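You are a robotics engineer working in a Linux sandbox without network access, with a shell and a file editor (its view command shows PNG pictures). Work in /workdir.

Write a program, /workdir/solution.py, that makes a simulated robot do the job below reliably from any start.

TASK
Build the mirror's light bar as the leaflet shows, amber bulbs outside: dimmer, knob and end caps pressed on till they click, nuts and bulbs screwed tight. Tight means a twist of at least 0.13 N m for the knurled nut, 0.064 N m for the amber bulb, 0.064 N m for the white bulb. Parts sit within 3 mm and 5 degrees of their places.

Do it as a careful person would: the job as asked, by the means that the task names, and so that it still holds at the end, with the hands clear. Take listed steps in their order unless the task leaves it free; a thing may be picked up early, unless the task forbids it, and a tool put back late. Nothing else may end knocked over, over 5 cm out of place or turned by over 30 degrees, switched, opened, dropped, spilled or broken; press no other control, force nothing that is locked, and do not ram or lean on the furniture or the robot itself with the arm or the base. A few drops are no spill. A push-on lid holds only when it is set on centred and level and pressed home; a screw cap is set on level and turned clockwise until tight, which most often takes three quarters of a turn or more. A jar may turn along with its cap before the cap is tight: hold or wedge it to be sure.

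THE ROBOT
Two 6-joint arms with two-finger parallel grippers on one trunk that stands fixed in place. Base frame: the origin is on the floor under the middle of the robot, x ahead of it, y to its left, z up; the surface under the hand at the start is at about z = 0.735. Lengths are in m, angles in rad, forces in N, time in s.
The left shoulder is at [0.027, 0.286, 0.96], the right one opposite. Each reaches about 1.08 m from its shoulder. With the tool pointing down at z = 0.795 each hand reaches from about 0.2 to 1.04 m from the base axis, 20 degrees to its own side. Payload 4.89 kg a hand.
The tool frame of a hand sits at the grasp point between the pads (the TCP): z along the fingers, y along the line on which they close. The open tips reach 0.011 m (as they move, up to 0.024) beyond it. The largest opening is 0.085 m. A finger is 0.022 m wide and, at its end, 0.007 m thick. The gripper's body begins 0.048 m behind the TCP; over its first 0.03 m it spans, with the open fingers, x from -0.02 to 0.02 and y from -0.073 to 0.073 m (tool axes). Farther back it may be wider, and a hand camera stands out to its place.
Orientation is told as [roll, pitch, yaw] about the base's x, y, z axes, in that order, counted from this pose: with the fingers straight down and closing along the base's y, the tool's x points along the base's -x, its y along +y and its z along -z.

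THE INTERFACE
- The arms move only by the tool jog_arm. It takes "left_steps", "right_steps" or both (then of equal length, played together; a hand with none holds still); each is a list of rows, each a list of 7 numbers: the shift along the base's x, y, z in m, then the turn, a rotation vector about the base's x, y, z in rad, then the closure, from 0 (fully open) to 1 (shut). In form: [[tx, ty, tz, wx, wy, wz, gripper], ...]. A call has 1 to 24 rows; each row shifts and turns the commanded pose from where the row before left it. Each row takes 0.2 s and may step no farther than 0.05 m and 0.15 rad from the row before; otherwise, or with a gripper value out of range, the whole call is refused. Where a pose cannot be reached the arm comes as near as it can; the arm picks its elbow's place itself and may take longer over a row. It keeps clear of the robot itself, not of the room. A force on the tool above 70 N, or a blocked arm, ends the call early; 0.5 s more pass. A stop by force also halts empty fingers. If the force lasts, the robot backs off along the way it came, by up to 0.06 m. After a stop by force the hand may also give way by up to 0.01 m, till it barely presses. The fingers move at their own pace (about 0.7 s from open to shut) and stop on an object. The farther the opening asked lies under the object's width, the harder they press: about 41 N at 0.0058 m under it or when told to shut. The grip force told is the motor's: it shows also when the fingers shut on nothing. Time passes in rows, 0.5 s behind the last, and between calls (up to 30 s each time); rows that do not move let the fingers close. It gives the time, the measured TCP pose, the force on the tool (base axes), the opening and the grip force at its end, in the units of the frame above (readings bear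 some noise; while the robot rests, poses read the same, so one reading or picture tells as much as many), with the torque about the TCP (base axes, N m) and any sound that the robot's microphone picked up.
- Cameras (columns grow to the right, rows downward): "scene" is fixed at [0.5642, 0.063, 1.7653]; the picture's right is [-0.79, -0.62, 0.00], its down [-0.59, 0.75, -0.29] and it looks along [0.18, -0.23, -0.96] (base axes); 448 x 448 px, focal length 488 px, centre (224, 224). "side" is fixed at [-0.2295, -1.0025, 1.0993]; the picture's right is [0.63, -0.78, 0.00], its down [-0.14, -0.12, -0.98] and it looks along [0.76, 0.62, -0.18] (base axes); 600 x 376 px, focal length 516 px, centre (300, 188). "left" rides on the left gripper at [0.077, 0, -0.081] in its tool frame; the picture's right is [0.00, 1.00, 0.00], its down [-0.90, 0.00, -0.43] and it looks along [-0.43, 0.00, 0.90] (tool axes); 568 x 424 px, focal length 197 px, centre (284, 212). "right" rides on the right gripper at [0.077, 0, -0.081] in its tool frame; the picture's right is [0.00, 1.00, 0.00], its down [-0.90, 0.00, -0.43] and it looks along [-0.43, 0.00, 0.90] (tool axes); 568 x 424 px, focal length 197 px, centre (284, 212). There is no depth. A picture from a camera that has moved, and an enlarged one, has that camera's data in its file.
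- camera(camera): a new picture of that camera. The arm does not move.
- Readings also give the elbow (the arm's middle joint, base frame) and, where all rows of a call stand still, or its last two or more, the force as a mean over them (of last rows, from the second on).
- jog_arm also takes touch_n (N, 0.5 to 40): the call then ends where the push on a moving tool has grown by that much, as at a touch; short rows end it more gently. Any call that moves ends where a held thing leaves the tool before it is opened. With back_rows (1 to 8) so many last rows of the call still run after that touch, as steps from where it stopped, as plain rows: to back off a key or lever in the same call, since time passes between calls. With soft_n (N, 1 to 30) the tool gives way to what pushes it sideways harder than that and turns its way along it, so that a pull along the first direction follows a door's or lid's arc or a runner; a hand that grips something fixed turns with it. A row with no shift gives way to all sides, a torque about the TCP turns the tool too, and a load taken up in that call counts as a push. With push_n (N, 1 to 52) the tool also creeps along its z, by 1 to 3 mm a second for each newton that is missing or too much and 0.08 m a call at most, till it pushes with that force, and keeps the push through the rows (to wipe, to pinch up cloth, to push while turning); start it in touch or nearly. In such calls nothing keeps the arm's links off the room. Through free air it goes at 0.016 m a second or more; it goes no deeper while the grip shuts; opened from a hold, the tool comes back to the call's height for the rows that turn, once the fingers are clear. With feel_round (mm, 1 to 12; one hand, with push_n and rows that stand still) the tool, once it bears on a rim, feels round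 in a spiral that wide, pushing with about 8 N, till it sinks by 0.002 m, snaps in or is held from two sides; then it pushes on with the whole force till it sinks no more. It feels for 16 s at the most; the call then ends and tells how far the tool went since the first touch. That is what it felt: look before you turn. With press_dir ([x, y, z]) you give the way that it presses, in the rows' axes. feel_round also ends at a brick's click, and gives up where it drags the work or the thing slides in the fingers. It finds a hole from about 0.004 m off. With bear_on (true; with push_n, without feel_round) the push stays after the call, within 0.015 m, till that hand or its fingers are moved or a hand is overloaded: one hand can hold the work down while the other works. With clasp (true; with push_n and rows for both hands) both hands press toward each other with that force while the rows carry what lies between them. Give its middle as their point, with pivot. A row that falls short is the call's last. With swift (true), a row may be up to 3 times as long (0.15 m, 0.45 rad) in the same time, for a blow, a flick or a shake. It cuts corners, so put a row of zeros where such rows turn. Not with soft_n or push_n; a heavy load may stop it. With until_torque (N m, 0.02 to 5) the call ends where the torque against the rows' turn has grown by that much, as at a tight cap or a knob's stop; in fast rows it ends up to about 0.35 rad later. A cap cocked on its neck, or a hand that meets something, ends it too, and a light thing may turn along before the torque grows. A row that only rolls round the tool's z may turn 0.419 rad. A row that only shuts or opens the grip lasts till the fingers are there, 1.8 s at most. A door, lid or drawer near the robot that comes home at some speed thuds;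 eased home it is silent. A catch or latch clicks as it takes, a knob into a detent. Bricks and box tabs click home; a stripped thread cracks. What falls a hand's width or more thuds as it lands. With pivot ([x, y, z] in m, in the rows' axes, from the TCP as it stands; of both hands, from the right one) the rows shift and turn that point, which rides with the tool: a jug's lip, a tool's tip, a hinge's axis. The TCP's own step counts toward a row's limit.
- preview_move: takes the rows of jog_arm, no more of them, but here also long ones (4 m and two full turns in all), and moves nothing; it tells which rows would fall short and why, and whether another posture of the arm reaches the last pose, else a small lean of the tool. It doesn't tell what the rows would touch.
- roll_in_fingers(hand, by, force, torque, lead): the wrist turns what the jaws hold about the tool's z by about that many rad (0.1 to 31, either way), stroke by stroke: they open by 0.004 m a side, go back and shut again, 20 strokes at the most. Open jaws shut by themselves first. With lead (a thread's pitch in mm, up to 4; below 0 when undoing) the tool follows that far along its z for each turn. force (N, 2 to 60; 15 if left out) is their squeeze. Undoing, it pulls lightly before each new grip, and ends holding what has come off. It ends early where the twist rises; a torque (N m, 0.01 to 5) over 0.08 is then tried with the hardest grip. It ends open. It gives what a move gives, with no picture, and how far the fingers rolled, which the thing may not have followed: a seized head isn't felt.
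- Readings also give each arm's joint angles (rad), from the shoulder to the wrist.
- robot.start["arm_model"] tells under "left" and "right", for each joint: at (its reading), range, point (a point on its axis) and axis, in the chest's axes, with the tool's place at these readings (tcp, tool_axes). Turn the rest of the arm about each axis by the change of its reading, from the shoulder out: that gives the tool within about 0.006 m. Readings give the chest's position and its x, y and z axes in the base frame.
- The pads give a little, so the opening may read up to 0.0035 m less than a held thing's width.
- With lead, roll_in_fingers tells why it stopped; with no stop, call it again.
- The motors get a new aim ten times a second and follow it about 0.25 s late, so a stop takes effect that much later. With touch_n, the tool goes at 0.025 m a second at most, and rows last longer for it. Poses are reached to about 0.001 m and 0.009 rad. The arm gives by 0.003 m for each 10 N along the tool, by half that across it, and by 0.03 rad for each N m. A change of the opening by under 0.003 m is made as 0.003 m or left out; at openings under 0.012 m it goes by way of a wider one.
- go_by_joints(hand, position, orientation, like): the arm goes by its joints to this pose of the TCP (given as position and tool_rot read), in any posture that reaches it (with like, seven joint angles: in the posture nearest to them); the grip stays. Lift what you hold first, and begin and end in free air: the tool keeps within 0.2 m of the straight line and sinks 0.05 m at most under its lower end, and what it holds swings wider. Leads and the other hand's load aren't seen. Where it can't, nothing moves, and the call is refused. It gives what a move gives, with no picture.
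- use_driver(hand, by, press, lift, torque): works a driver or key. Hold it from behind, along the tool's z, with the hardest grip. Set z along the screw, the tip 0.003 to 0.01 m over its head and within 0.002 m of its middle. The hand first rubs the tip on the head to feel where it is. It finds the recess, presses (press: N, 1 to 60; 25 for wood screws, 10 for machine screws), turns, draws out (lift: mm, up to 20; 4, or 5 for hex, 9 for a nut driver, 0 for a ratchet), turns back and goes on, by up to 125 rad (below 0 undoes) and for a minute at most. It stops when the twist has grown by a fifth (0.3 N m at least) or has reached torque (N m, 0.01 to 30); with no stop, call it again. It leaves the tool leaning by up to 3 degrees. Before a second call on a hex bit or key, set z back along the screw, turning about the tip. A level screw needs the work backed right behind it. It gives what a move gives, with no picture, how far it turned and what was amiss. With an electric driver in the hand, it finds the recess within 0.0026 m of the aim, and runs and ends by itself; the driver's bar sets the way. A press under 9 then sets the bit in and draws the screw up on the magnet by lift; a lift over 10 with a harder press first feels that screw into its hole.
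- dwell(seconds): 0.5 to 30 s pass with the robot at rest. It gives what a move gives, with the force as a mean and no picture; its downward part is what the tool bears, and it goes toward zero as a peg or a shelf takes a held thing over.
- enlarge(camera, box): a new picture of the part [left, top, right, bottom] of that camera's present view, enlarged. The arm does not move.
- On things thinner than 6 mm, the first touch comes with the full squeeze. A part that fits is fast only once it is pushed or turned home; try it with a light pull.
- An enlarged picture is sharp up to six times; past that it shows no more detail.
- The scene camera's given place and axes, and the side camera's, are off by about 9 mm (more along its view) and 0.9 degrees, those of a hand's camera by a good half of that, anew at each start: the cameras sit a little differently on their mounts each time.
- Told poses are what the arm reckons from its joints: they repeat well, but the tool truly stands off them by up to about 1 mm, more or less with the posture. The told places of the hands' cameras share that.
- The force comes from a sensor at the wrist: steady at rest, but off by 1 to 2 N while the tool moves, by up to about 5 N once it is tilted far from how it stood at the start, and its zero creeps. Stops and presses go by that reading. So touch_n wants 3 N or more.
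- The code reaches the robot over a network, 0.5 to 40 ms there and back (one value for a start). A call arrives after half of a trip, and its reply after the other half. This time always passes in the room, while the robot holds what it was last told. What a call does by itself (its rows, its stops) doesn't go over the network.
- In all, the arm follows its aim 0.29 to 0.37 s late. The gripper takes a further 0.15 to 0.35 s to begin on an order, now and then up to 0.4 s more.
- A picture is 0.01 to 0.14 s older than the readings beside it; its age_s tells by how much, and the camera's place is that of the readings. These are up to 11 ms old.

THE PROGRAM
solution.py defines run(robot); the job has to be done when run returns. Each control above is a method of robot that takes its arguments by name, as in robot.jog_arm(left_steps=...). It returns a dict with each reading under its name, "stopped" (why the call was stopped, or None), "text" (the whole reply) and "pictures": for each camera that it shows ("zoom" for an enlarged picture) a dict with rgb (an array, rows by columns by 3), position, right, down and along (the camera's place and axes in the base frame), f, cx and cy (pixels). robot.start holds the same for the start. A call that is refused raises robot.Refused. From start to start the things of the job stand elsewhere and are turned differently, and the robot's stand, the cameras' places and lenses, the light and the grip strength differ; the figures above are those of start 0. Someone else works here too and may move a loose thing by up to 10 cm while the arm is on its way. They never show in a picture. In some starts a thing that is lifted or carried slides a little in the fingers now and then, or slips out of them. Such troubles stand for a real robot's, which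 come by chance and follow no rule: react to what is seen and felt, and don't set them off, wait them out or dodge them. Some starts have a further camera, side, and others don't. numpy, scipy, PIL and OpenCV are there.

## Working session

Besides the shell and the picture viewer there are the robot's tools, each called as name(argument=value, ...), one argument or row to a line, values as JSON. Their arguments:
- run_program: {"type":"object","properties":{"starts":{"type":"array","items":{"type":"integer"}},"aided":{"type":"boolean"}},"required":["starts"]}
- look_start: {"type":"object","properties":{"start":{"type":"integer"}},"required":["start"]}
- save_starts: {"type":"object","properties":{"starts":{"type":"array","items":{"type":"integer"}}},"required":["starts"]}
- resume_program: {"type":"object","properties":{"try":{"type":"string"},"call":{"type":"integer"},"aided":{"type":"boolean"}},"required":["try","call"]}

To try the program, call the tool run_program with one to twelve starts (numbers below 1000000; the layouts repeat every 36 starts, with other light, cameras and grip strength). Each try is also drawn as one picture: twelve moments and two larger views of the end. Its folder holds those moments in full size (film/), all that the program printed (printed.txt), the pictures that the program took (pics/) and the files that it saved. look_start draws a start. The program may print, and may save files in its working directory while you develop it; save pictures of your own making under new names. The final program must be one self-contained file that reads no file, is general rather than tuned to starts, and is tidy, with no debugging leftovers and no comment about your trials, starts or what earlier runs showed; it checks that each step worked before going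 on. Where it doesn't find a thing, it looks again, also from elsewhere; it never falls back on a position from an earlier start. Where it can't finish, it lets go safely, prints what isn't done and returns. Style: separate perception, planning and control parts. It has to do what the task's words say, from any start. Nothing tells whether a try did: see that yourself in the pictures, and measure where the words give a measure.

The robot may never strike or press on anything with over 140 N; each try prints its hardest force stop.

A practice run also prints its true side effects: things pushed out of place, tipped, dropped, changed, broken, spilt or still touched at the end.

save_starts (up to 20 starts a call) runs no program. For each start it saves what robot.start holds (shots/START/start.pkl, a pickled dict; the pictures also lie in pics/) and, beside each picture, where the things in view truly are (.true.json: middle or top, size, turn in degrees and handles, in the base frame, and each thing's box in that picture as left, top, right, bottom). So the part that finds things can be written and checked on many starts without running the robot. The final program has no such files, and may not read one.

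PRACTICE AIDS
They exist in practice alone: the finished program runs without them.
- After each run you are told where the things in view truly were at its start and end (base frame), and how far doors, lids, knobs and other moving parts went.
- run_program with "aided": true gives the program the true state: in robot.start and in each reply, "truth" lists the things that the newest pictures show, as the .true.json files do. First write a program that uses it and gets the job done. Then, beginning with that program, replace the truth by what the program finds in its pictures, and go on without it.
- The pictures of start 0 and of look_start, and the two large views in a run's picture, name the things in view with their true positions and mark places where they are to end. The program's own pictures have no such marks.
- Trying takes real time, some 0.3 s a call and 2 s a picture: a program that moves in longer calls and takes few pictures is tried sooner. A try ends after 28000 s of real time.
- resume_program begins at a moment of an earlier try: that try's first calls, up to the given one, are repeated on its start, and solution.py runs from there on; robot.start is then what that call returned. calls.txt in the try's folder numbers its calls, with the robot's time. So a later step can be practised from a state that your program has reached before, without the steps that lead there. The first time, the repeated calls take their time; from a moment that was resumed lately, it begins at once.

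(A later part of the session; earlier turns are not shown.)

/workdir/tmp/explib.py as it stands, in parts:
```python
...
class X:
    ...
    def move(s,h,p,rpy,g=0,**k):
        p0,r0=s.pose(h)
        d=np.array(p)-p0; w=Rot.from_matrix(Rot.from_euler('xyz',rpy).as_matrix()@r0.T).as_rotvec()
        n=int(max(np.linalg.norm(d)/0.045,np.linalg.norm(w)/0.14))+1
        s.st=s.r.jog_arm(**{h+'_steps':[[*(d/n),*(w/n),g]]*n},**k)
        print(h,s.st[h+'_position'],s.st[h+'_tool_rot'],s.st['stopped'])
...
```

View /workdir/tmp/g1.png

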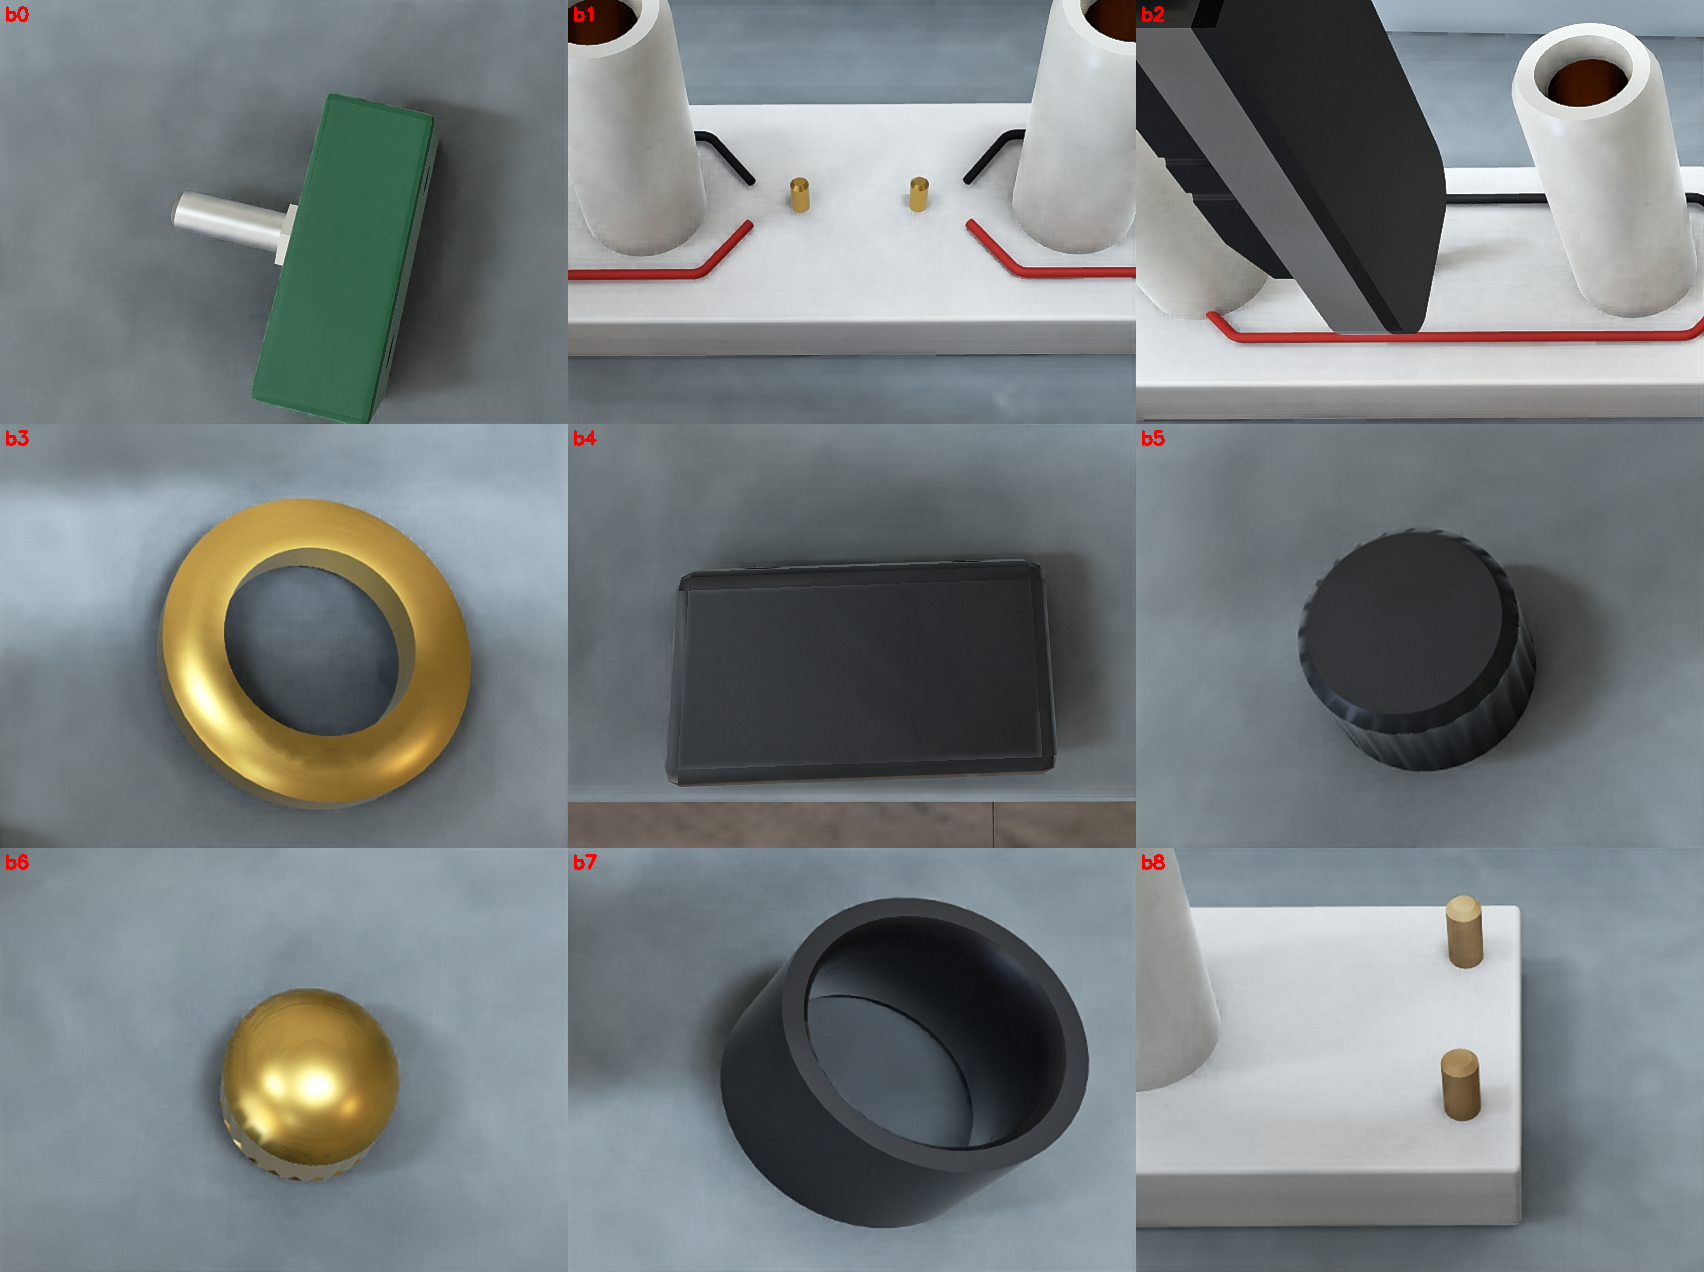

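View /workdir/tmp/g2.png

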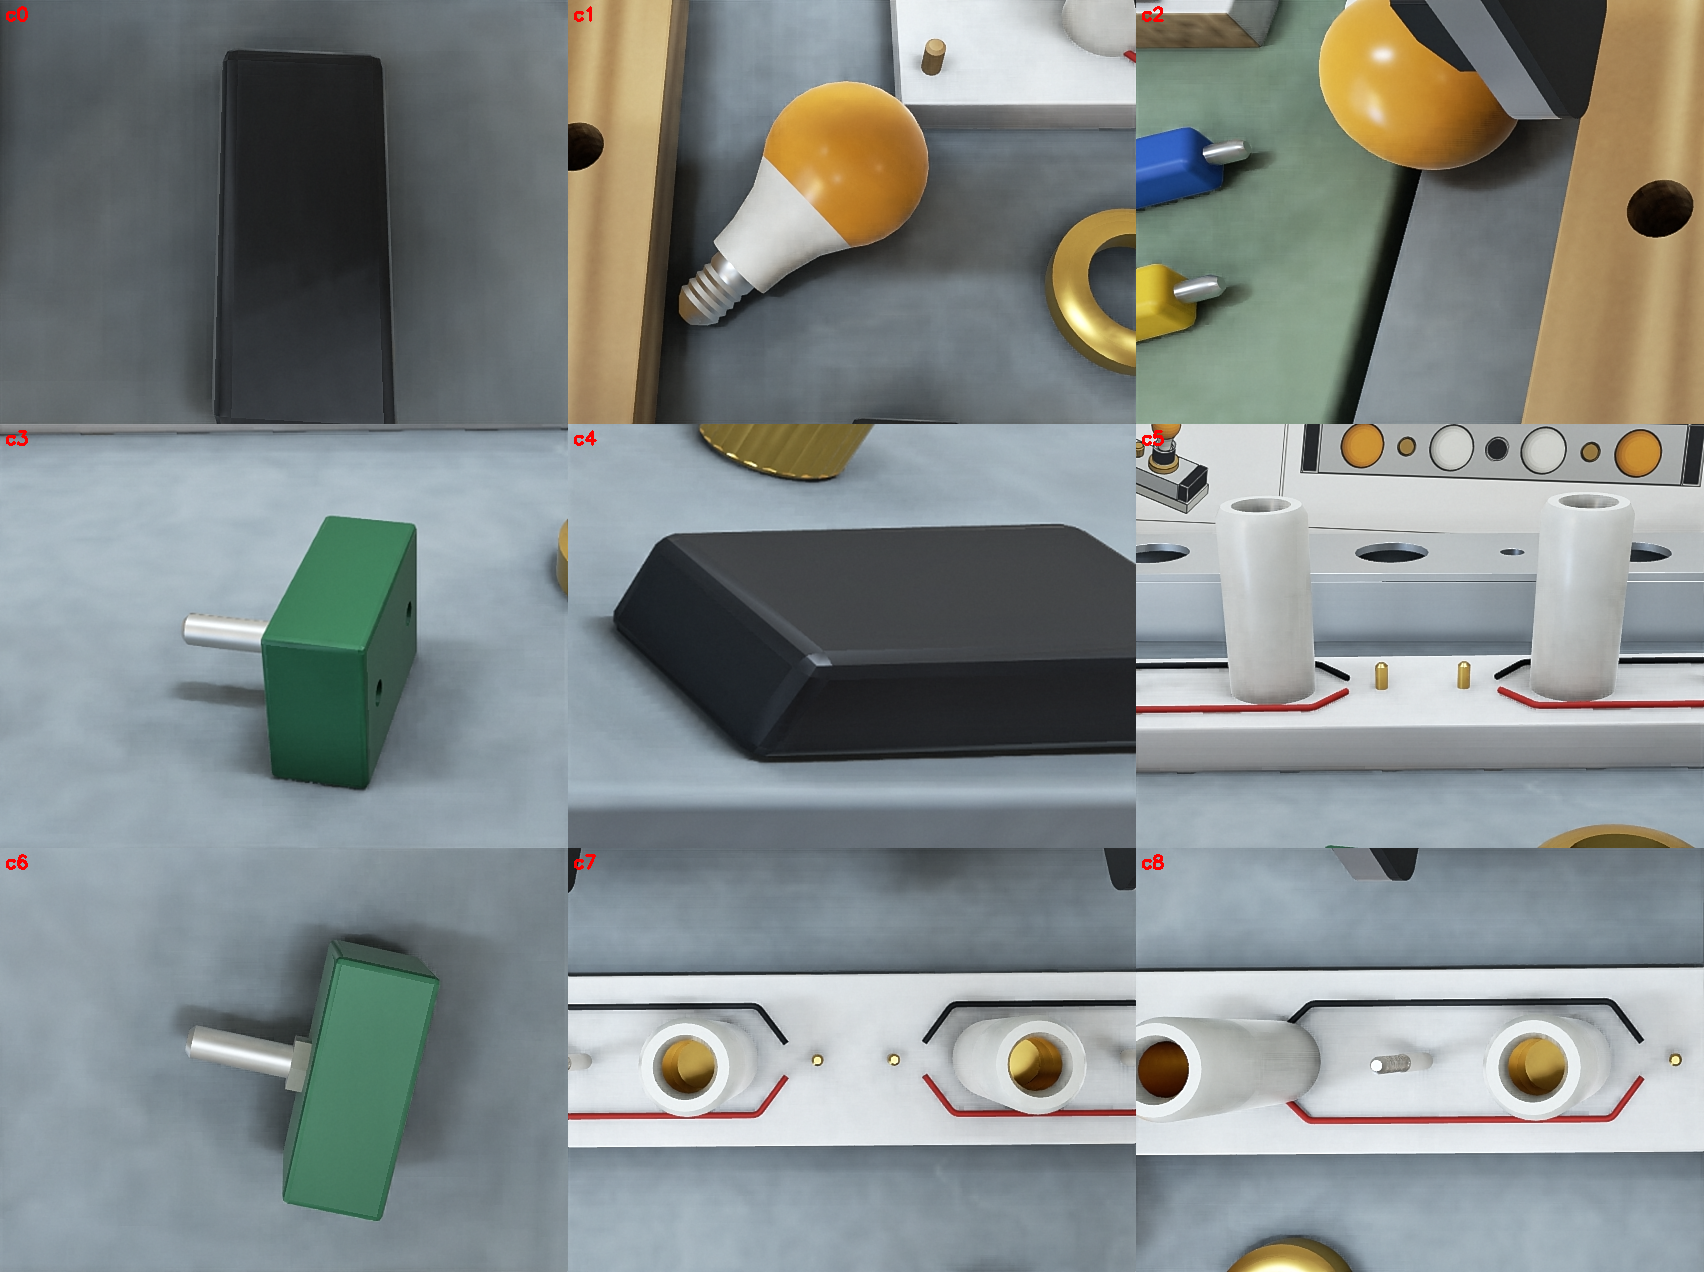

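```bash
cd /workdir; cat > tmp/truth.py <<'E'
import json,pickle,glob
def truth(s):
    T={}
    for f in glob.glob(f'/workdir/shots/{s}/pics/*.true.json'):
        for t in json.load(open(f))['things']:
            T[(t['name'],tuple(t['centre']))]=t
    return list(T.values())
E
python3 - <<'E'
import sys; sys.path.insert(0,'tmp')
from truth import *
import numpy as np, collections
D=collections.defaultdict(list)
for s in range(36):
    for t in truth(s): D[t['name']].append((s,t))
for n,L in D.items():
    c=np.array([t['centre'] for s,t in L])
    print(n,len(L),c.min(0),c.max(0),collections.Counter((t['tilt'],tuple(t['size']),tuple(t['foot_top_z'])) for s,t in L), set(k for s,t in L for k in t))
for n in ['dimmer module','end cap']:
    print([(s,t['centre'][:2],t['yaw']) for s,t in D[n]])
E
```

```text
lamp rail 36 [ 0.705 -0.289  0.77 ] [ 0.855 -0.012  0.77 ] Counter({(0, (0.414, 0.06, 0.07), (0.735, 0.805)): 36}) {'tilt', 'foot_top_z', 'yaw', 'name', 'box', 'centre', 'size'}
steel cover 36 [ 0.796 -0.298  0.748] [ 1.041 -0.051  0.748] Counter({(0, (0.376, 0.058, 0.026), (0.735, 0.761)): 36}) {'tilt', 'foot_top_z', 'yaw', 'name', 'box', 'centre', 'size'}
brass rosette 144 [ 0.493 -0.549  0.74 ] [0.899 0.253 0.74 ] Counter({(0, (0.046, 0.046, 0.01), (0.735, 0.745)): 144}) {'tilt', 'foot_top_z', 'yaw', 'name', 'box', 'centre', 'size'}
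lamp sleeve 144 [ 0.515 -0.651  0.746] [ 1.103 -0.006  0.746] Counter({(0, (0.035, 0.035, 0.022), (0.735, 0.757)): 144}) {'tilt', 'foot_top_z', 'yaw', 'name', 'box', 'centre', 'size'}
dimmer module 36 [ 0.551 -0.656  0.75 ] [0.934 0.01  0.75 ] Counter({(90, (0.044, 0.03, 0.04), (0.735, 0.765)): 36}) {'tilt', 'foot_top_z', 'yaw', 'name', 'box', 'centre', 'size'}
knurled nut 72 [ 0.503 -0.593  0.743] [ 0.984 -0.041  0.743] Counter({(0, (0.019, 0.019, 0.017), (0.735, 0.752)): 72}) {'tilt', 'foot_top_z', 'yaw', 'name', 'box', 'centre', 'size'}
end cap 72 [ 0.523 -0.597  0.743] [1.057 0.31  0.749] Counter({(90, (0.017, 0.058, 0.028), (0.735, 0.752)): 59, (0, (0.017, 0.058, 0.028), (0.735, 0.763)): 13}) {'tilt', 'foot_top_z', 'yaw', 'name', 'box', 'centre', 'size'}
dimmer knob 36 [ 0.56  -0.632  0.743] [ 0.998 -0.076  0.743] Counter({(0, (0.024, 0.024, 0.016), (0.735, 0.751)): 36}) {'tilt', 'foot_top_z', 'yaw', 'name', 'box', 'centre', 'size'}
[(0, [0.653, -0.228], 168.0), (1, [0.734, -0.026], 76.0), (2, [0.67, -0.446], -176.0), (3, [0.652, -0.354], 112.0), (4, [0.852, -0.482], -26.0), (5, [0.644, -0.656], 168.0), (6, [0.671, -0.413], 15.0), (7, [0.634, -0.299], 133.0), (8, [0.632, -0.172], 114.0), (9, [0.657, -0.116], -78.0), (10, [0.907, -0.451], 57.0), (11, [0.63, -0.202], -36.0), (12, [0.714, -0.413], -78.0), (13, [0.612, -0.432], 10.0), (14, [0.643, -0.335], 116.0), (15, [0.713, -0.504], 171.0), (16, [0.705, -0.276], -78.0), (17, [0.683, -0.458], -44.0), (18, [0.789, -0.357], 166.0), (19, [0.563, -0.367], 7.0), (20, [0.934, -0.514], 157.0), (21, [0.658, -0.346], 2.0), (22, [0.592, -0.307], 164.0), (23, [0.63, -0.387], -108.0), (24, [0.551, -0.541], 88.0), (25, [0.576, -0.149], -61.0), (26, [0.627, -0.325], 122.0), (27, [0.571, -0.369], -42.0), (28, [0.595, -0.504], -1.0),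 (29, [0.658, -0.316], -87.0), (30, [0.624, -0.27], 89.0), (31, [0.649, -0.321], 129.0), (32, [0.724, -0.029], -128.0), (33, [0.578, 0.01], -77.0), (34, [0.701, -0.533], 4.0), (35, [0.666, -0.44], 159.0)]
[(0, [0.656, -0.049], 87.0), (0, [0.61, -0.458], -178.0), (1, [1.036, 0.102], -170.0), (1, [0.708, -0.493], -67.0), (2, [0.871, 0.077], -87.0), (2, [0.864, -0.388], -177.0), (3, [0.816, -0.042], -65.0), (3, [0.727, -0.568], 175.0), (4, [0.807, 0.01], -82.0), (4, [0.934, -0.514], -36.0), (5, [0.992, 0.011], 166.0), (5, [0.787, -0.528], -112.0), (6, [0.831, 0.127], -71.0), (6, [0.58, -0.237], -97.0), (7, [0.778, 0.207], -77.0), (7, [0.649, -0.379], 67.0), (8, [0.99, -0.002], -1.0), (8, [0.703, -0.462], -73.0), (9, [0.894, 0.304], -28.0), (9, [0.953, -0.292], -67.0), (10, [0.945, 0.071], -100.0), (10, [0.734, -0.461], 113.0), (11, [0.832, -0.022], -72.0), (11, [0.799, -0.507], 12.0), (12, [0.902, -0.054], -4.0), (12, [0.523, -0.265], -10.0), (13, [0.98, -0.108], 176.0), (13, [0.978, -0.378], -178.0), (14, [0.715, 0.31], -59.0), (14, [0.933, -0.285], 125.0), (15, [0.907, 0.186], 91.0), (15, [0.956, -0.396], -88.0), (16, [0.663, 0.273], -162.0), (16, [0.926, -0.284], 7.0), (17, [0.779, -0.023], -110.0), (17, [0.914, -0.597], 143.0), (18, [0.946, 0.089], -128.0), (18, [0.7, -0.455], 72.0), (19, [0.851, 0.088], -79.0), (19, [0.904, -0.426], 127.0), (20, [0.74, 0.211], 8.0), (20, [0.843, -0.42], -94.0), (21, [1.057, 0.131], -58.0), (21, [0.835, -0.427], 165.0), (22, [0.902, 0.171], -85.0), (22, [0.908, -0.368], -8.0), (23, [0.938, -0.158], 27.0), (23, [0.798, -0.413], -150.0), (24, [0.894, 0.063], 84.0), (24, [0.545, -0.268], -174.0), (25, [0.942, 0.234], 149.0), (25, [0.881, -0.231], -18.0), (26, [0.858, 0.034], -91.0), (26, [0.819, -0.425], -122.0), (27, [0.903, 0.004], -170.0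), (27, [0.826, -0.378], 170.0), (28, [0.731, 0.035], -72.0), (28, [0.706, -0.497], -82.0), (29, [0.913, 0.262], -164.0), (29, [0.973, -0.349], -96.0), (30, [0.914, 0.057], -149.0), (30, [0.552, -0.145], -170.0), (31, [0.611, 0.099], -17.0), (31, [0.716, -0.595], 90.0), (32, [0.922, 0.158], -95.0), (32, [0.998, -0.39], -1.0), (33, [0.996, 0.134], -39.0), (33, [0.925, -0.354], 147.0), (34, [0.955, 0.007], 136.0), (34, [0.943, -0.52], -18.0), (35, [0.889, 0.012], -116.0), (35, [0.853, -0.456], 4.0)]
```

View /workdir/runs/006_start1/pics/000_side.png

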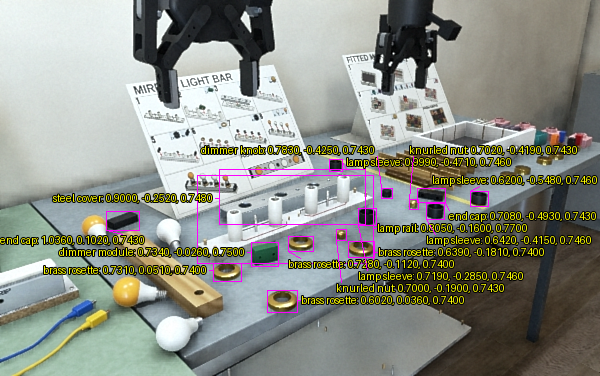

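```bash
cd /workdir; python3 - <<'E'
import pickle,numpy as np,cv2
from PIL import Image
from scipy.spatial.transform import Rotation as Rot
np.set_printoptions(precision=4,suppress=True,linewidth=150)
R0=np.diag([-1.,1,-1])
ims=[]
for s in range(12):
    st=pickle.load(open(f'shots/{s}/start.pkl','rb'))
    for h in ['left','right']:
        p=st['pictures'][h]; R=Rot.from_euler('xyz',st[h+'_tool_rot']).as_matrix()@R0
        C=np.array([p['right'],p['down'],p['along']]).T
        am=st['arm_model'][h]
        print(s,h,R.T@(p['position']-st[h+'_position']),R.T@C[:,0],R.T@C[:,2],p['f'],p['cx'],p['cy'],p['rgb'].shape, am['point'][0], np.array(am['tcp'])+[0,0,.96]-st[h+'_position'])
    ims.append(st['pictures']['right']['rgb'])
Image.fromarray(np.vstack([np.hstack(ims[i*3:i*3+3]) for i in range(3)])).save('tmp/g1.png')
E
```

```text
0 left [ 0.0763 -0.0016 -0.0813] [ 0.0012  1.     -0.0008] [-0.4313  0.0012  0.9022] 197.2 284.0 212.0 (424, 568, 3) [0.06, 0.42, 0.0] [ 0.     -0.0003 -0.0002]
0 right [ 0.0756  0.0004 -0.0816] [-0.0007  1.     -0.0009] [-0.4316  0.0004  0.9021] 197.2 284.0 212.0 (424, 568, 3) [0.06, -0.42, 0.0] [-0.0001 -0.0002 -0.0002]
1 left [ 0.0756  0.0008 -0.0817] [0.0002 1.     0.0021] [-0.4286 -0.0018  0.9035] 197.2 284.0 212.0 (424, 568, 3) [0.06, 0.42, 0.0] [-0.0001  0.0002 -0.0001]
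1 right [ 0.0772  0.0012 -0.0819] [0.0006 1.     0.0019] [-0.4288 -0.0014  0.9034] 197.2 284.0 212.0 (424, 568, 3) [0.06, -0.42, 0.0] [-0.0001  0.0001  0.    ]
2 left [ 0.0773  0.0013 -0.0816] [-0.0011  1.      0.0001] [-0.4297 -0.0006  0.9029] 197.2 284.0 212.0 (424, 568, 3) [0.06, 0.42, 0.0] [ 0.      0.0002 -0.0001]
2 right [ 0.0778 -0.0003 -0.0817] [0.0003 1.     0.0004] [-0.4299 -0.0002  0.9029] 197.2 284.0 212.0 (424, 568, 3) [0.06, -0.42, 0.0] [ 0.      0.     -0.0001]
3 left [ 0.0767  0.0015 -0.0818] [-0.0002  1.      0.0018] [-0.4305 -0.0017  0.9026] 197.2 284.0 212.0 (424, 568, 3) [0.06, 0.42, 0.0] [ 0.     -0.0001  0.0001]
3 right [ 0.078   0.0007 -0.0817] [0.0009 1.     0.0027] [-0.4316 -0.002   0.9021] 197.2 284.0 212.0 (424, 568, 3) [0.06, -0.42, 0.0] [-0.0004 -0.0001  0.    ]
4 left [ 0.076  -0.0005 -0.0814] [-0.0013  1.     -0.0013] [-0.4288  0.0006  0.9034] 197.2 284.0 212.0 (424, 568, 3) [0.06, 0.42, 0.0] [ 0.      0.0002 -0.0001]
4 right [ 0.0761  0.0004 -0.082 ] [-0.0012  1.     -0.0008] [-0.4301  0.0002  0.9028] 197.2 284.0 212.0 (424, 568, 3) [0.06, -0.42, 0.0] [0.0002 0.     0.0001]
5 left [ 0.078   0.0009 -0.0814] [-0.0006  1.      0.0004] [-0.4318 -0.0006  0.902 ] 197.2 284.0 212.0 (424, 568, 3) [0.06, 0.42, 0.0] [ 0.     -0.0001  0.0001]
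5 right [ 0.0777 -0.0007 -0.0817] [-0.0009  1.      0.0005] [-0.4308 -0.0008  0.9025] 197.2 284.0 212.0 (424, 568, 3) [0.06, -0.42, 0.0] [-0.0001 -0.0003 -0.0001]
6 left [ 0.0785  0.0001 -0.0816] [ 0.0001  1.     -0.0008] [-0.4311  0.0008  0.9023] 197.2 284.0 212.0 (424, 568, 3) [0.06, 0.42, 0.0] [0.0001 0.0001 0.0001]
6 right [ 0.0769 -0.0011 -0.0819] [-0.0002  1.     -0.0017] [-0.4292  0.0014  0.9033] 197.2 284.0 212.0 (424, 568, 3) [0.06, -0.42, 0.0] [ 0.      0.     -0.0001]
7 left [ 0.077   0.0013 -0.0813] [-0.0004  1.     -0.0008] [-0.4292  0.0006  0.9033] 197.2 284.0 212.0 (424, 568, 3) [0.06, 0.42, 0.0] [ 0.     -0.0002  0.    ]
7 right [ 0.078  -0.0001 -0.0817] [-0.0014  1.     -0.0009] [-0.4294  0.0002  0.9031] 197.2 284.0 212.0 (424, 568, 3) [0.06, -0.42, 0.0] [ 0.     -0.0001  0.    ]
8 left [ 0.0775  0.0009 -0.0814] [ 0.0006  1.     -0.0013] [-0.4304  0.0014  0.9026] 197.2 284.0 212.0 (424, 568, 3) [0.06, 0.42, 0.0] [ 0.0001 -0.0002  0.    ]
8 right [ 0.0774 -0.0007 -0.0821] [ 0.0007  1.     -0.0014] [-0.4294  0.0016  0.9031] 197.2 284.0 212.0 (424, 568, 3) [0.06, -0.42, 0.0] [ 0.0001 -0.0004  0.0001]
9 left [ 0.0783  0.     -0.0816] [ 0.      1.     -0.0015] [-0.4301  0.0013  0.9028] 197.2 284.0 212.0 (424, 568, 3) [0.06, 0.42, 0.0] [-0.0002  0.0001  0.    ]
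9 right [ 0.0771 -0.0007 -0.0819] [ 0.0001  1.     -0.0015] [-0.4299  0.0015  0.9029] 197.2 284.0 212.0 (424, 568, 3) [0.06, -0.42, 0.0] [ 0.      0.0001 -0.0001]
10 left [ 0.0777 -0.0007 -0.0814] [-0.0005  1.      0.0008] [-0.4321 -0.001   0.9018] 197.2 284.0 212.0 (424, 568, 3) [0.06, 0.42, 0.0] [-0.0001 -0.0001 -0.    ]
10 right [ 0.0762 -0.0007 -0.0822] [0.0005 1.     0.0008] [-0.4308 -0.0005  0.9025] 197.2 284.0 212.0 (424, 568, 3) [0.06, -0.42, 0.0] [-0.0001 -0.0002  0.0002]
11 left [ 0.0752 -0.0003 -0.0812] [ 0.0003  1.     -0.0007] [-0.4303  0.0008  0.9027] 197.2 284.0 212.0 (424, 568, 3) [0.06, 0.42, 0.0] [ 0.0001 -0.0002 -0.0001]
11 right [ 0.0765  0.0011 -0.0819] [-0.0007  1.     -0.0007] [-0.4307  0.0003  0.9025] 197.2 284.0 212.0 (424, 568, 3) [0.06, -0.42, 0.0] [-0.0003 -0.0002  0.0001]
```

View /workdir/tmp/g1.png

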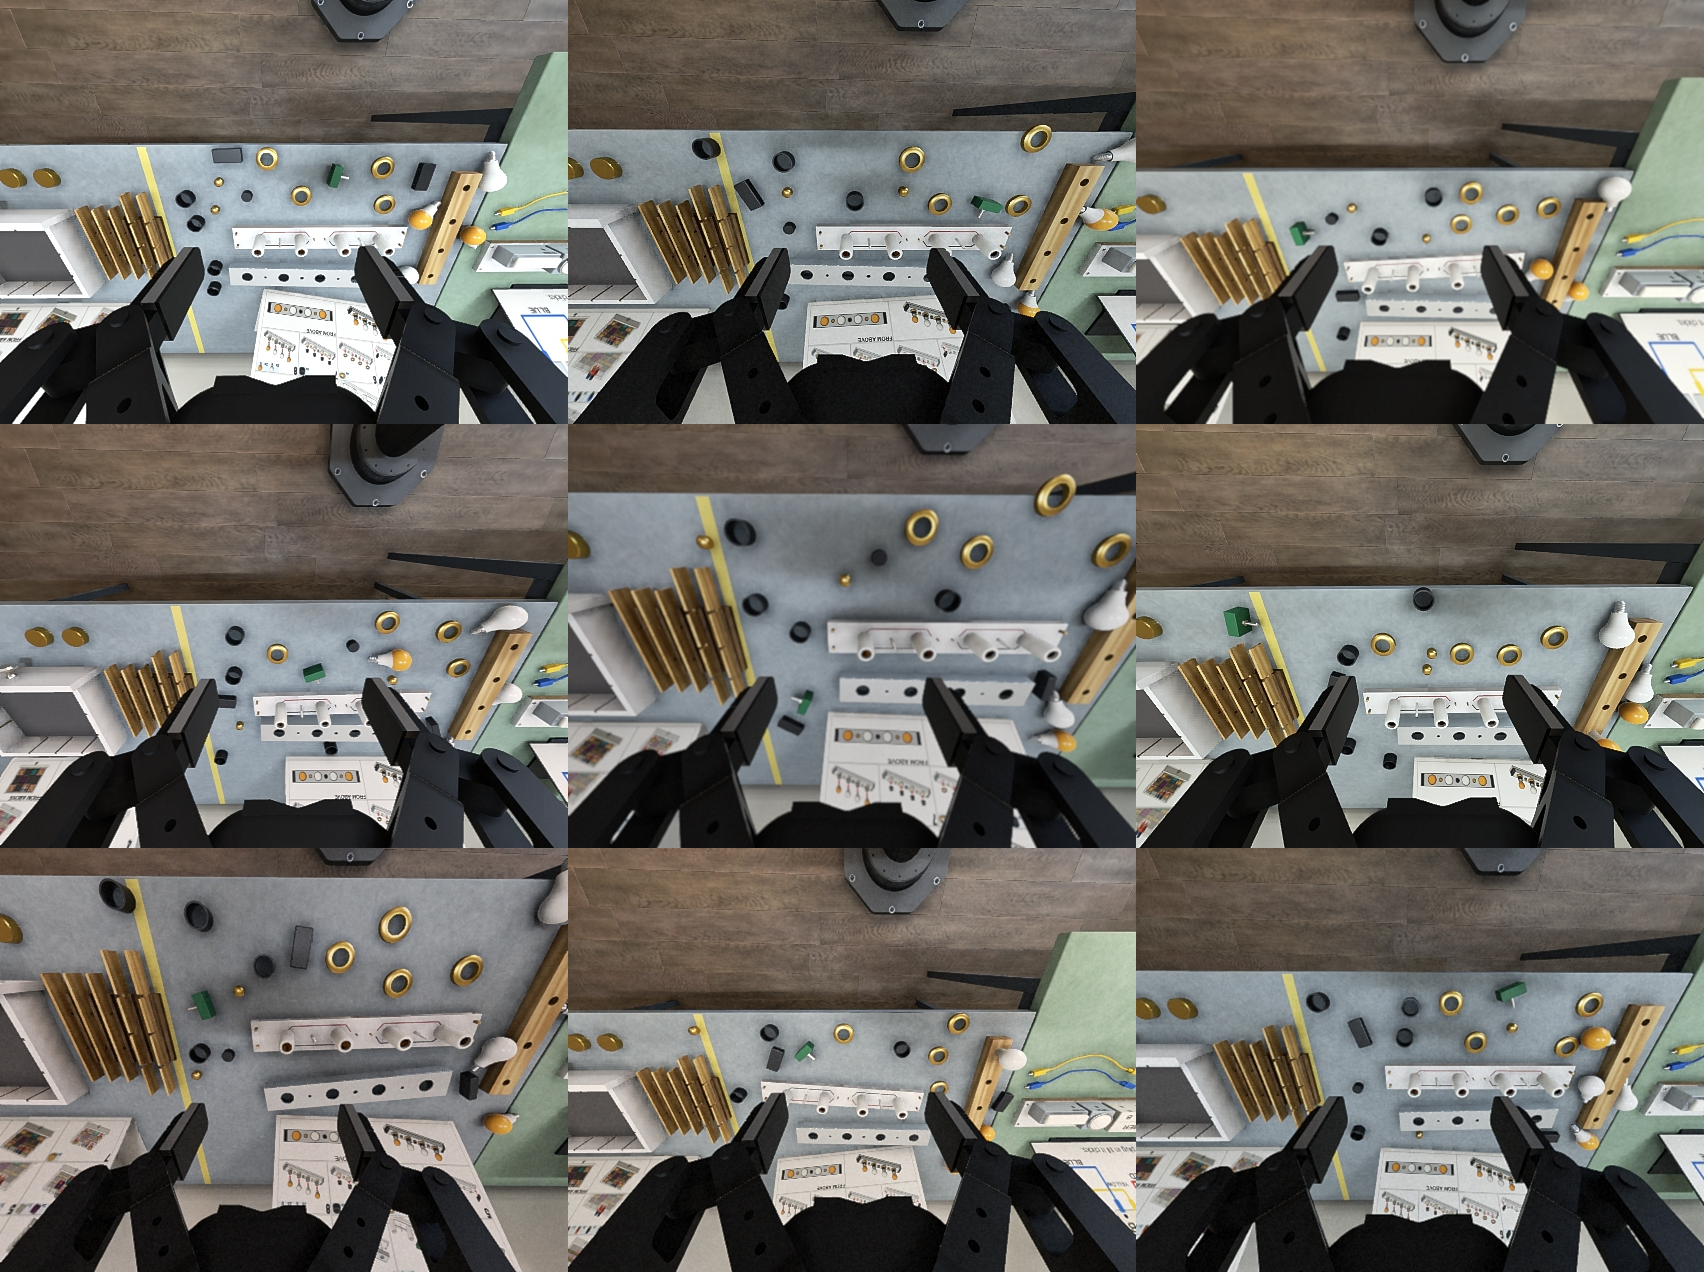

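```bash
mkdir -p /workdir/src; cd /workdir; cat > src/kin.py <<'E'
import numpy as np
from scipy.spatial.transform import Rotation

UP = np.array([0.0, 0.0, 1.0])
TOOL_DOWN = np.diag([-1.0, 1.0, -1.0])


def unit(v):
    v = np.asarray(v, float)
    return v / np.maximum(np.linalg.norm(v, axis=-1, keepdims=True), 1e-12)


def rot(vector):
    return Rotation.from_rotvec(vector).as_matrix()


def rotvec(matrix):
    return Rotation.from_matrix(matrix).as_rotvec()


def pose(R=None, p=(0, 0, 0)):
    T = np.eye(4)
    if R is not None:
        T[:3, :3] = R
    T[:3, 3] = p
    return T
E
cat tmp/explib.py > solution.py; cat >> solution.py <<'E'
def run(robot):
    x=X(robot); D=[]
    def rec(tag,c='right',box=None):
        if box is None: p=robot.camera(camera=c)['pictures'][c]
        else: p=robot.enlarge(camera=c,box=box)['pictures']['zoom']
        D.append((tag,c,{k:v for k,v in x.st.items() if k not in('pictures','text')},p))
    def still(h,g=0,n=2):
        x.st=robot.jog_arm(**{h+'_steps':[[0,0,0,0,0,0,g]]*n}); print('still',x.st['t'],x.st[h+'_position'],x.st[h+'_tool_rot'],x.st[h+'_opening'],x.st[h+'_wrist_force'])
    rail=np.array([0.805,-0.26,0.76])
    x.move('left',[0.5,0.45,1.1],[0,0,0])
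    for p,rpy in [([0.80,-0.26,0.95],[0,0,0]),([0.80,-0.26,0.95],[0,0,1.5]),([0.80,-0.26,0.95],[0,0,2.8]),([0.80,-0.26,0.95],[0,0,0]),([0.80,-0.26,0.95],[0,0,-1.5]),([0.80,-0.26,0.95],[0,0,0]),([0.7,-0.26,0.9],[0,-0.4,0]),([0.75,-0.15,0.9],[-0.4,0,0]),([0.75,-0.37,0.9],[0.4,0,0]),([0.80,-0.26,0.9],[0,0.3,0])]:
        x.move('right',p,rpy); print(x.st['t']); still('right'); rec('cal'); rec('calz',box=[142,80,426,292])
    x.move('right',[0.6,-0.1,1.0],[0,0,0])
    x.move('left',[0.6,0.15,1.03],[-1.2,0,0])
    rec('hand','left');rec('hand','left',[142,60,426,272])
    x.move('right',[0.6,-0.1,1.0],[0,0,1.57])
    rec('hand','left');rec('hand','left',[142,60,426,272])
    for g in [0.2,0.4,0.6,0.8,0.9,1.0]:
        still('right',g,5); rec('hand','left',[142,60,426,272]); rec('own','right')
    pickle.dump(D,open('D.pkl','wb'))
E
```

```text
(no output)
```

run_program(
  starts=[0],
)

```text
start 0: the program ran to its end; ended at 60 s after 66 calls; force stops 0; side effects: none; picture: runs/007_start0/film.png
truly, at the start (base frame, m): lamp rail middle [0.805, -0.26, 0.77], turned -90.0 degrees; steel cover middle [0.92, -0.298, 0.748], turned -92.0 degrees; brass rosette middle [0.637, -0.137, 0.74], turned 7.0 degrees; lamp sleeve middle [0.703, -0.561, 0.746], turned 63.0 degrees; brass rosette middle [0.721, -0.115, 0.74], turned 136.0 degrees; lamp sleeve middle [0.765, -0.55, 0.746], turned -93.0 degrees; brass rosette middle [0.618, -0.379, 0.74], turned -166.0 degrees; lamp sleeve middle [0.898, -0.526, 0.746], turned -148.0 degrees; brass rosette middle [0.7, -0.306, 0.74], turned 88.0 degrees; lamp sleeve middle [0.971, -0.539, 0.746], turned 34.0 degrees; dimmer module middle [0.653, -0.228, 0.75], turned 168.0 degrees; knurled nut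 middle [0.732, -0.502, 0.743], turned 33.0 degrees; end cap middle [0.656, -0.049, 0.743], turned 87.0 degrees; knurled nut middle [0.666, -0.484, 0.743], turned 22.0 degrees; end cap middle [0.61, -0.458, 0.743], turned -178.0 degrees; dimmer knob middle [0.698, -0.427, 0.743], turned 48.0 degrees
truly, at the end (base frame, m): lamp rail middle [0.805, -0.26, 0.77], turned -90.0 degrees; steel cover middle [0.92, -0.298, 0.748], turned -92.0 degrees; brass rosette middle [0.637, -0.137, 0.74], turned 7.0 degrees; lamp sleeve middle [0.703, -0.561, 0.746], turned 63.0 degrees; brass rosette middle [0.721, -0.115, 0.74], turned 136.0 degrees; lamp sleeve middle [0.765, -0.55, 0.746], turned -93.0 degrees; brass rosette middle [0.618, -0.379, 0.74], turned -166.0 degrees; lamp sleeve middle [0.898, -0.526, 0.746], turned -148.0 degrees; brass rosette middle [0.7, -0.306, 0.74], turned 88.0 degrees; lamp sleeve middle [0.971, -0.539, 0.746], turned 34.0 degrees; dimmer module middle [0.653, -0.228, 0.75], turned 168.0 degrees; knurled nut middle [0.732, -0.502, 0.743], turned 33.0 degrees; end cap middle [0.656, -0.049, 0.743], turned 87.0 degrees; knurled nut middle [0.666, -0.484, 0.743], turned 22.0 degrees; end cap middle [0.61, -0.458, 0.743], turned -178.0 degrees; dimmer knob middle [0.698, -0.427, 0.743], turned 48.0 degrees
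left [0.4996, 0.4496, 1.1003] [-0.003, -0.002, 0.0] None
right [0.7996, -0.2603, 0.9498] [-0.002, 0.004, 0.002] None
4.0
still 5.1 [0.7996, -0.2605, 0.9496] [0.0, 0.0, 0.0] 0.0852 [-0.3, -0.3, 0.2]
right [0.7995, -0.2604, 0.9497] [0.002, 0.0, 1.497] None
8.1
still 9.2 [0.7995, -0.2604, 0.9497] [0.002, 0.0, 1.497] 0.0852 [-0.3, 0.1, 0.0]
right [0.8004, -0.2605, 0.9498] [-0.002, 0.0, 2.801] None
11.9
still 13.0 [0.8005, -0.2606, 0.9501] [-0.002, 0.0, 2.803] 0.0852 [0.1, 0.2, 0.0]
right [0.8004, -0.2604, 0.9503] [0.0, -0.002, 0.0] None
17.9
still 19.0 [0.8004, -0.2604, 0.9503] [0.0, -0.002, 0.0] 0.0852 [-0.4, 0.1, -0.1]
right [0.8005, -0.2607, 0.9497] [0.005, 0.002, -1.503] None
21.9
still 23.0 [0.8005, -0.2607, 0.9497] [0.005, 0.002, -1.503] 0.0852 [-0.4, 0.7, 0.0]
right [0.8006, -0.2593, 0.9496] [-0.004, 0.004, 0.004] None
25.9
still 27.0 [0.8006, -0.2595, 0.9496] [-0.004, 0.004, 0.002] 0.0852 [-0.2, -0.2, 0.2]
right [0.7, -0.2601, 0.9003] [-0.002, -0.408, 0.002] None
28.4
still 29.4 [0.7002, -0.2599, 0.9003] [-0.004, -0.405, 0.002] 0.0852 [0.5, 0.2, 0.9]
right [0.7502, -0.1496, 0.8994] [-0.401, 0.002, -0.004] None
31.2
still 32.3 [0.7504, -0.1499, 0.8997] [-0.4, 0.0, -0.003] 0.0852 [-0.6, 0.4, -0.3]
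right [0.75, -0.37, 0.8992] [0.401, -0.002, 0.0] None
35.1
still 37.2 [0.7496, -0.3704, 0.8999] [0.401, -0.002, 0.0] 0.0852 [0.1, -0.3, 0.7]
right [0.8005, -0.2598, 0.8996] [0.003, 0.304, 0.004] None
38.7
still 39.8 [0.8002, -0.2603, 0.8999] [0.005, 0.304, 0.004] 0.0852 [-0.9, -0.5, 0.4]
right [0.5997, -0.0998, 0.9998] [-0.007, -0.002, 0.0] None
left [0.6006, 0.1506, 1.0297] [-1.201, 0.002, -0.002] None
right [0.5998, -0.0995, 0.9998] [0.002, -0.001, 1.567] None
still 49.7 [0.5998, -0.0995, 0.9998] [0.002, -0.002, 1.569] 0.0683 [-0.1, -0.4, -0.3]
still 51.8 [0.5998, -0.0995, 0.9998] [0.002, -0.002, 1.569] 0.0512 [0.0, -0.3, -0.2]
still 54.1 [0.5998, -0.0995, 0.9998] [0.002, -0.002, 1.569] 0.034 [0.0, -0.1, -0.2]
still 56.2 [0.5998, -0.0995, 0.9998] [0.002, -0.002, 1.569] 0.0172 [0.0, -0.4, -0.2]
still 58.2 [0.5998, -0.0995, 0.9998] [0.002, -0.002, 1.569] 0.0083 [0.0, -0.7, -0.1]
still 60.3 [0.5998, -0.0995, 0.9998] [0.002, -0.002, 1.569] 0.0 [0.0, -0.4, -0.4]
```

```bash
cd /workdir; python3 - <<'E'
import pickle,numpy as np,cv2
from PIL import Image
from scipy.spatial.transform import Rotation as Rot
np.set_printoptions(precision=4,suppress=True,linewidth=170)
R0=np.diag([-1.,1,-1])
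D=pickle.load(open('runs/007_start0/D.pkl','rb'))
ims=[]
for tag,h,st,p in D:
    if tag in('cal',):
        R=Rot.from_euler('xyz',st[h+'_tool_rot']).as_matrix()@R0
        C=np.array([p['right'],p['down'],p['along']]).T
        print(tag,h,R.T@(p['position']-st[h+'_position']),R.T@C[:,0],R.T@C[:,2],st[h+'_joint angles'],p['age_s'])
    if tag in ('hand',): ims.append(p['rgb'])
print(p.keys(), p['position'].tolist(), p['right'].tolist())
Image.fromarray(np.vstack([np.hstack(ims[i*3:i*3+3]) for i in range(3)])).save('tmp/g1.png')
E
```

```text
cal right [ 0.0757 -0.0001 -0.082 ] [ 0.0013  1.     -0.0012] [-0.4317  0.0017  0.902 ] [0.035, 0.675, 0.0, 1.154, 1.829, 1.571, 0.033] 0.034
cal right [ 0.0768 -0.0012 -0.0821] [0.0006 1.     0.0016] [-0.4319 -0.0013  0.9019] [0.035, 0.675, 0.0, 1.154, 1.827, 1.571, -1.463] 0.032
cal right [ 0.0779 -0.0006 -0.082 ] [0.001  0.9999 0.0018] [-0.4294 -0.0011  0.9032] [0.033, 0.675, 0.0, 1.152, 1.829, 1.569, -2.77] 0.029
cal right [ 0.0758  0.0003 -0.0818] [ 0.0017  1.     -0.0006] [-0.4316  0.0013  0.9021] [0.035, 0.675, 0.0, 1.152, 1.829, 1.571, 0.033] 0.042
cal right [ 0.077   0.0011 -0.082 ] [ 0.0018  0.9999 -0.0015] [-0.4294  0.0021  0.9031] [0.033, 0.674, 0.0, 1.157, 1.836, 1.569, 1.536] 0.04
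cal right [ 0.0756  0.0001 -0.0818] [ 0.0008  1.     -0.0008] [-0.4324  0.001   0.9017] [0.037, 0.681, 0.0, 1.145, 1.82, 1.574, 0.035] 0.028
cal right [ 0.0756 -0.0001 -0.0815] [ 0.0002  1.     -0.003 ] [-0.432   0.0028  0.9018] [0.049, 0.415, 0.0, 1.899, 2.719, 1.592, 0.042] 0.022
cal right [ 0.0756 -0.     -0.0822] [-0.0002  1.     -0.0016] [-0.4307  0.0013  0.9026] [0.312, 0.78, 0.0, 1.117, 1.766, 1.95, 0.342] 0.05
cal right [ 0.0758  0.0005 -0.0819] [ 0.      1.     -0.0012] [-0.4312  0.001   0.9022] [-0.26, 0.576, 0.0, 1.482, 1.95, 1.183, -0.281] 0.03
cal right [ 0.0758  0.0004 -0.0822] [ 0.0009  1.     -0.0006] [-0.4315  0.0009  0.9021] [0.031, 0.906, 0.0, 0.822, 1.424, 1.559, 0.026] 0.024
dict_keys(['position', 'right', 'down', 'along', 'f', 'cx', 'cy', 'age_s', 'rgb']) [0.601, -0.1761, 1.0815] [-1.0, 0.002, 0.0009]
```

View /workdir/tmp/g1.png

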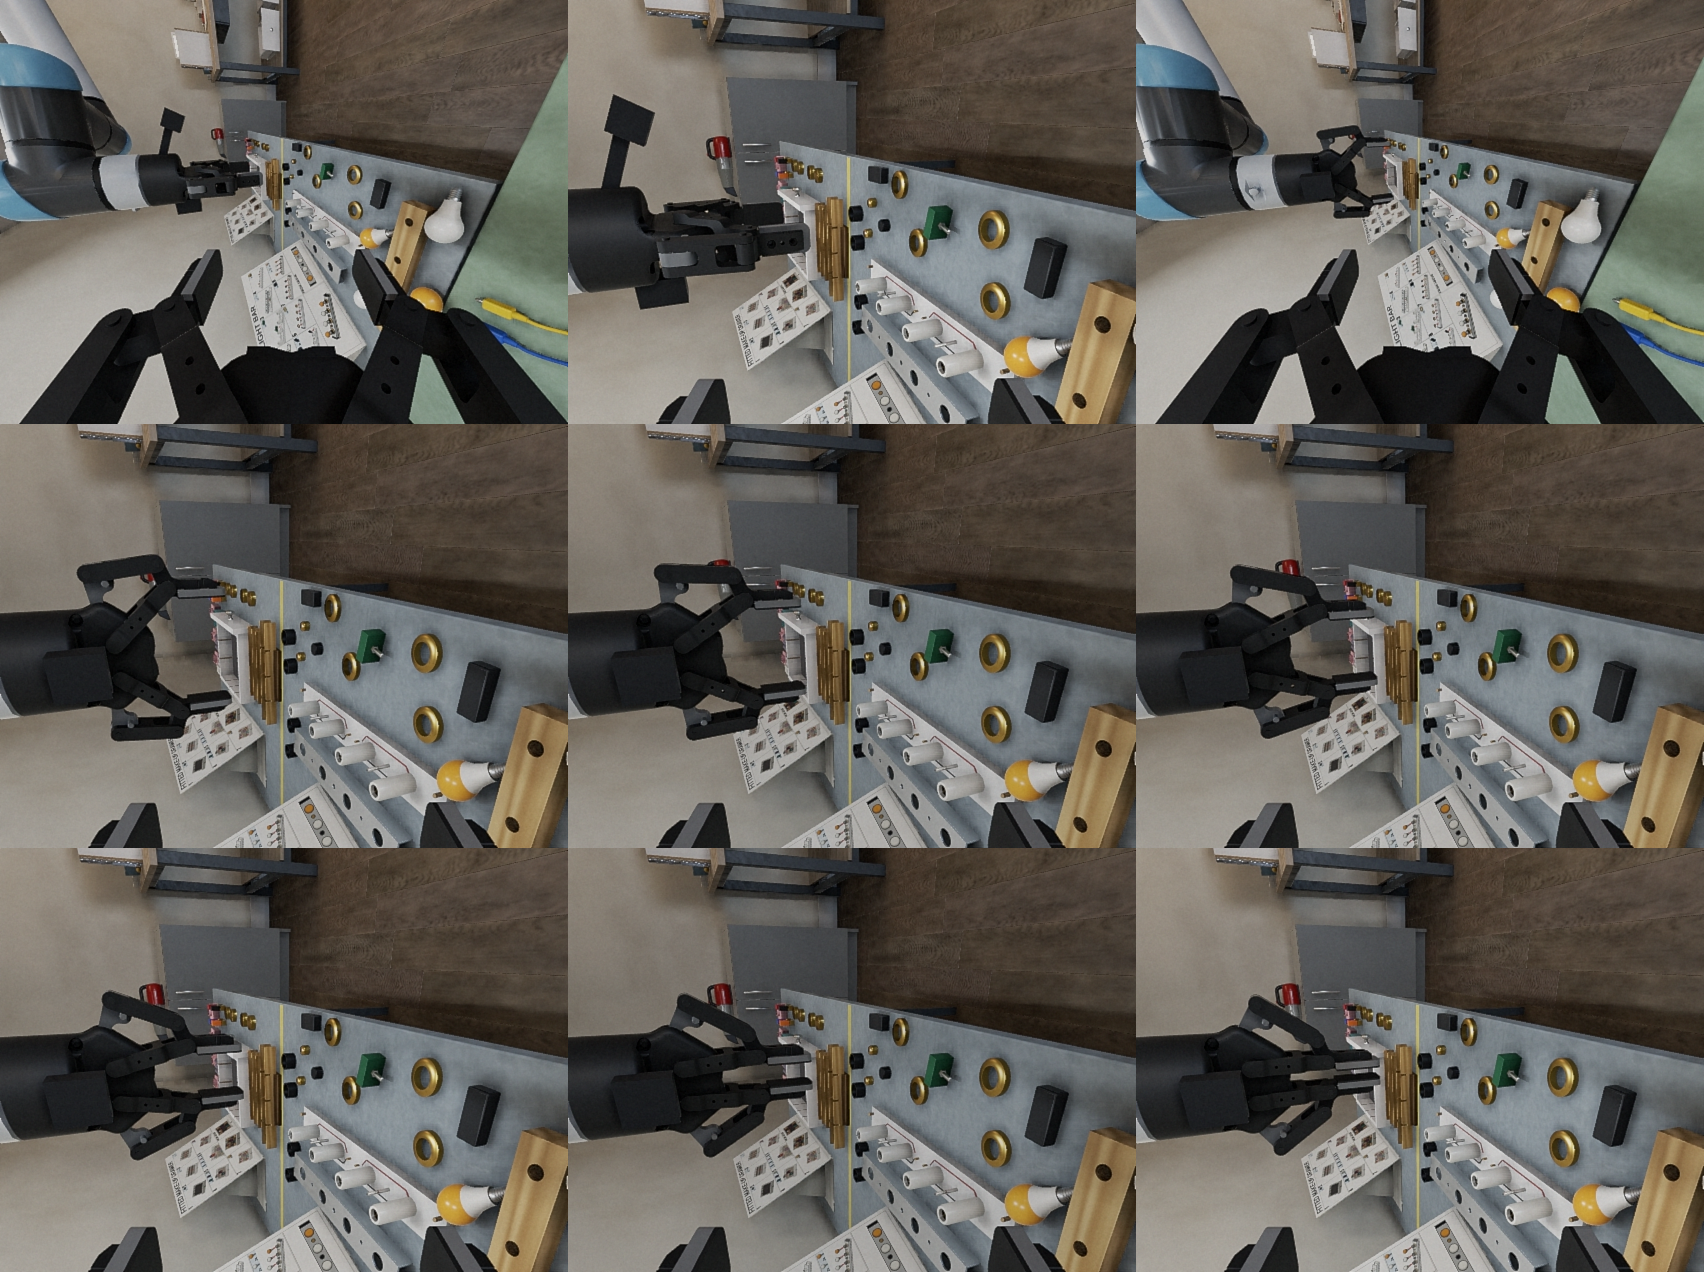

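```bash
cd /workdir; cat > tmp/ba.py <<'E'
import pickle,numpy as np,cv2,itertools
from scipy.optimize import least_squares
from scipy.spatial.transform import Rotation as Rot
np.set_printoptions(precision=4,suppress=True,linewidth=170)
R0=np.diag([-1.,1,-1])
D=[d for d in pickle.load(open('runs/007_start0/D.pkl','rb')) if d[0]=='calz']
from PIL import Image
ims=[d[3]['rgb'] for d in D][:9]
Image.fromarray(np.vstack([np.hstack(ims[i*3:i*3+3]) for i in range(3)])).save('tmp/g1.png')
print([(d[3]['f'],d[3]['cx'],d[3]['cy']) for d in D][:1])
E
python3 tmp/ba.py
```

```text
[(394.5, 284.0, 264.0)]
```

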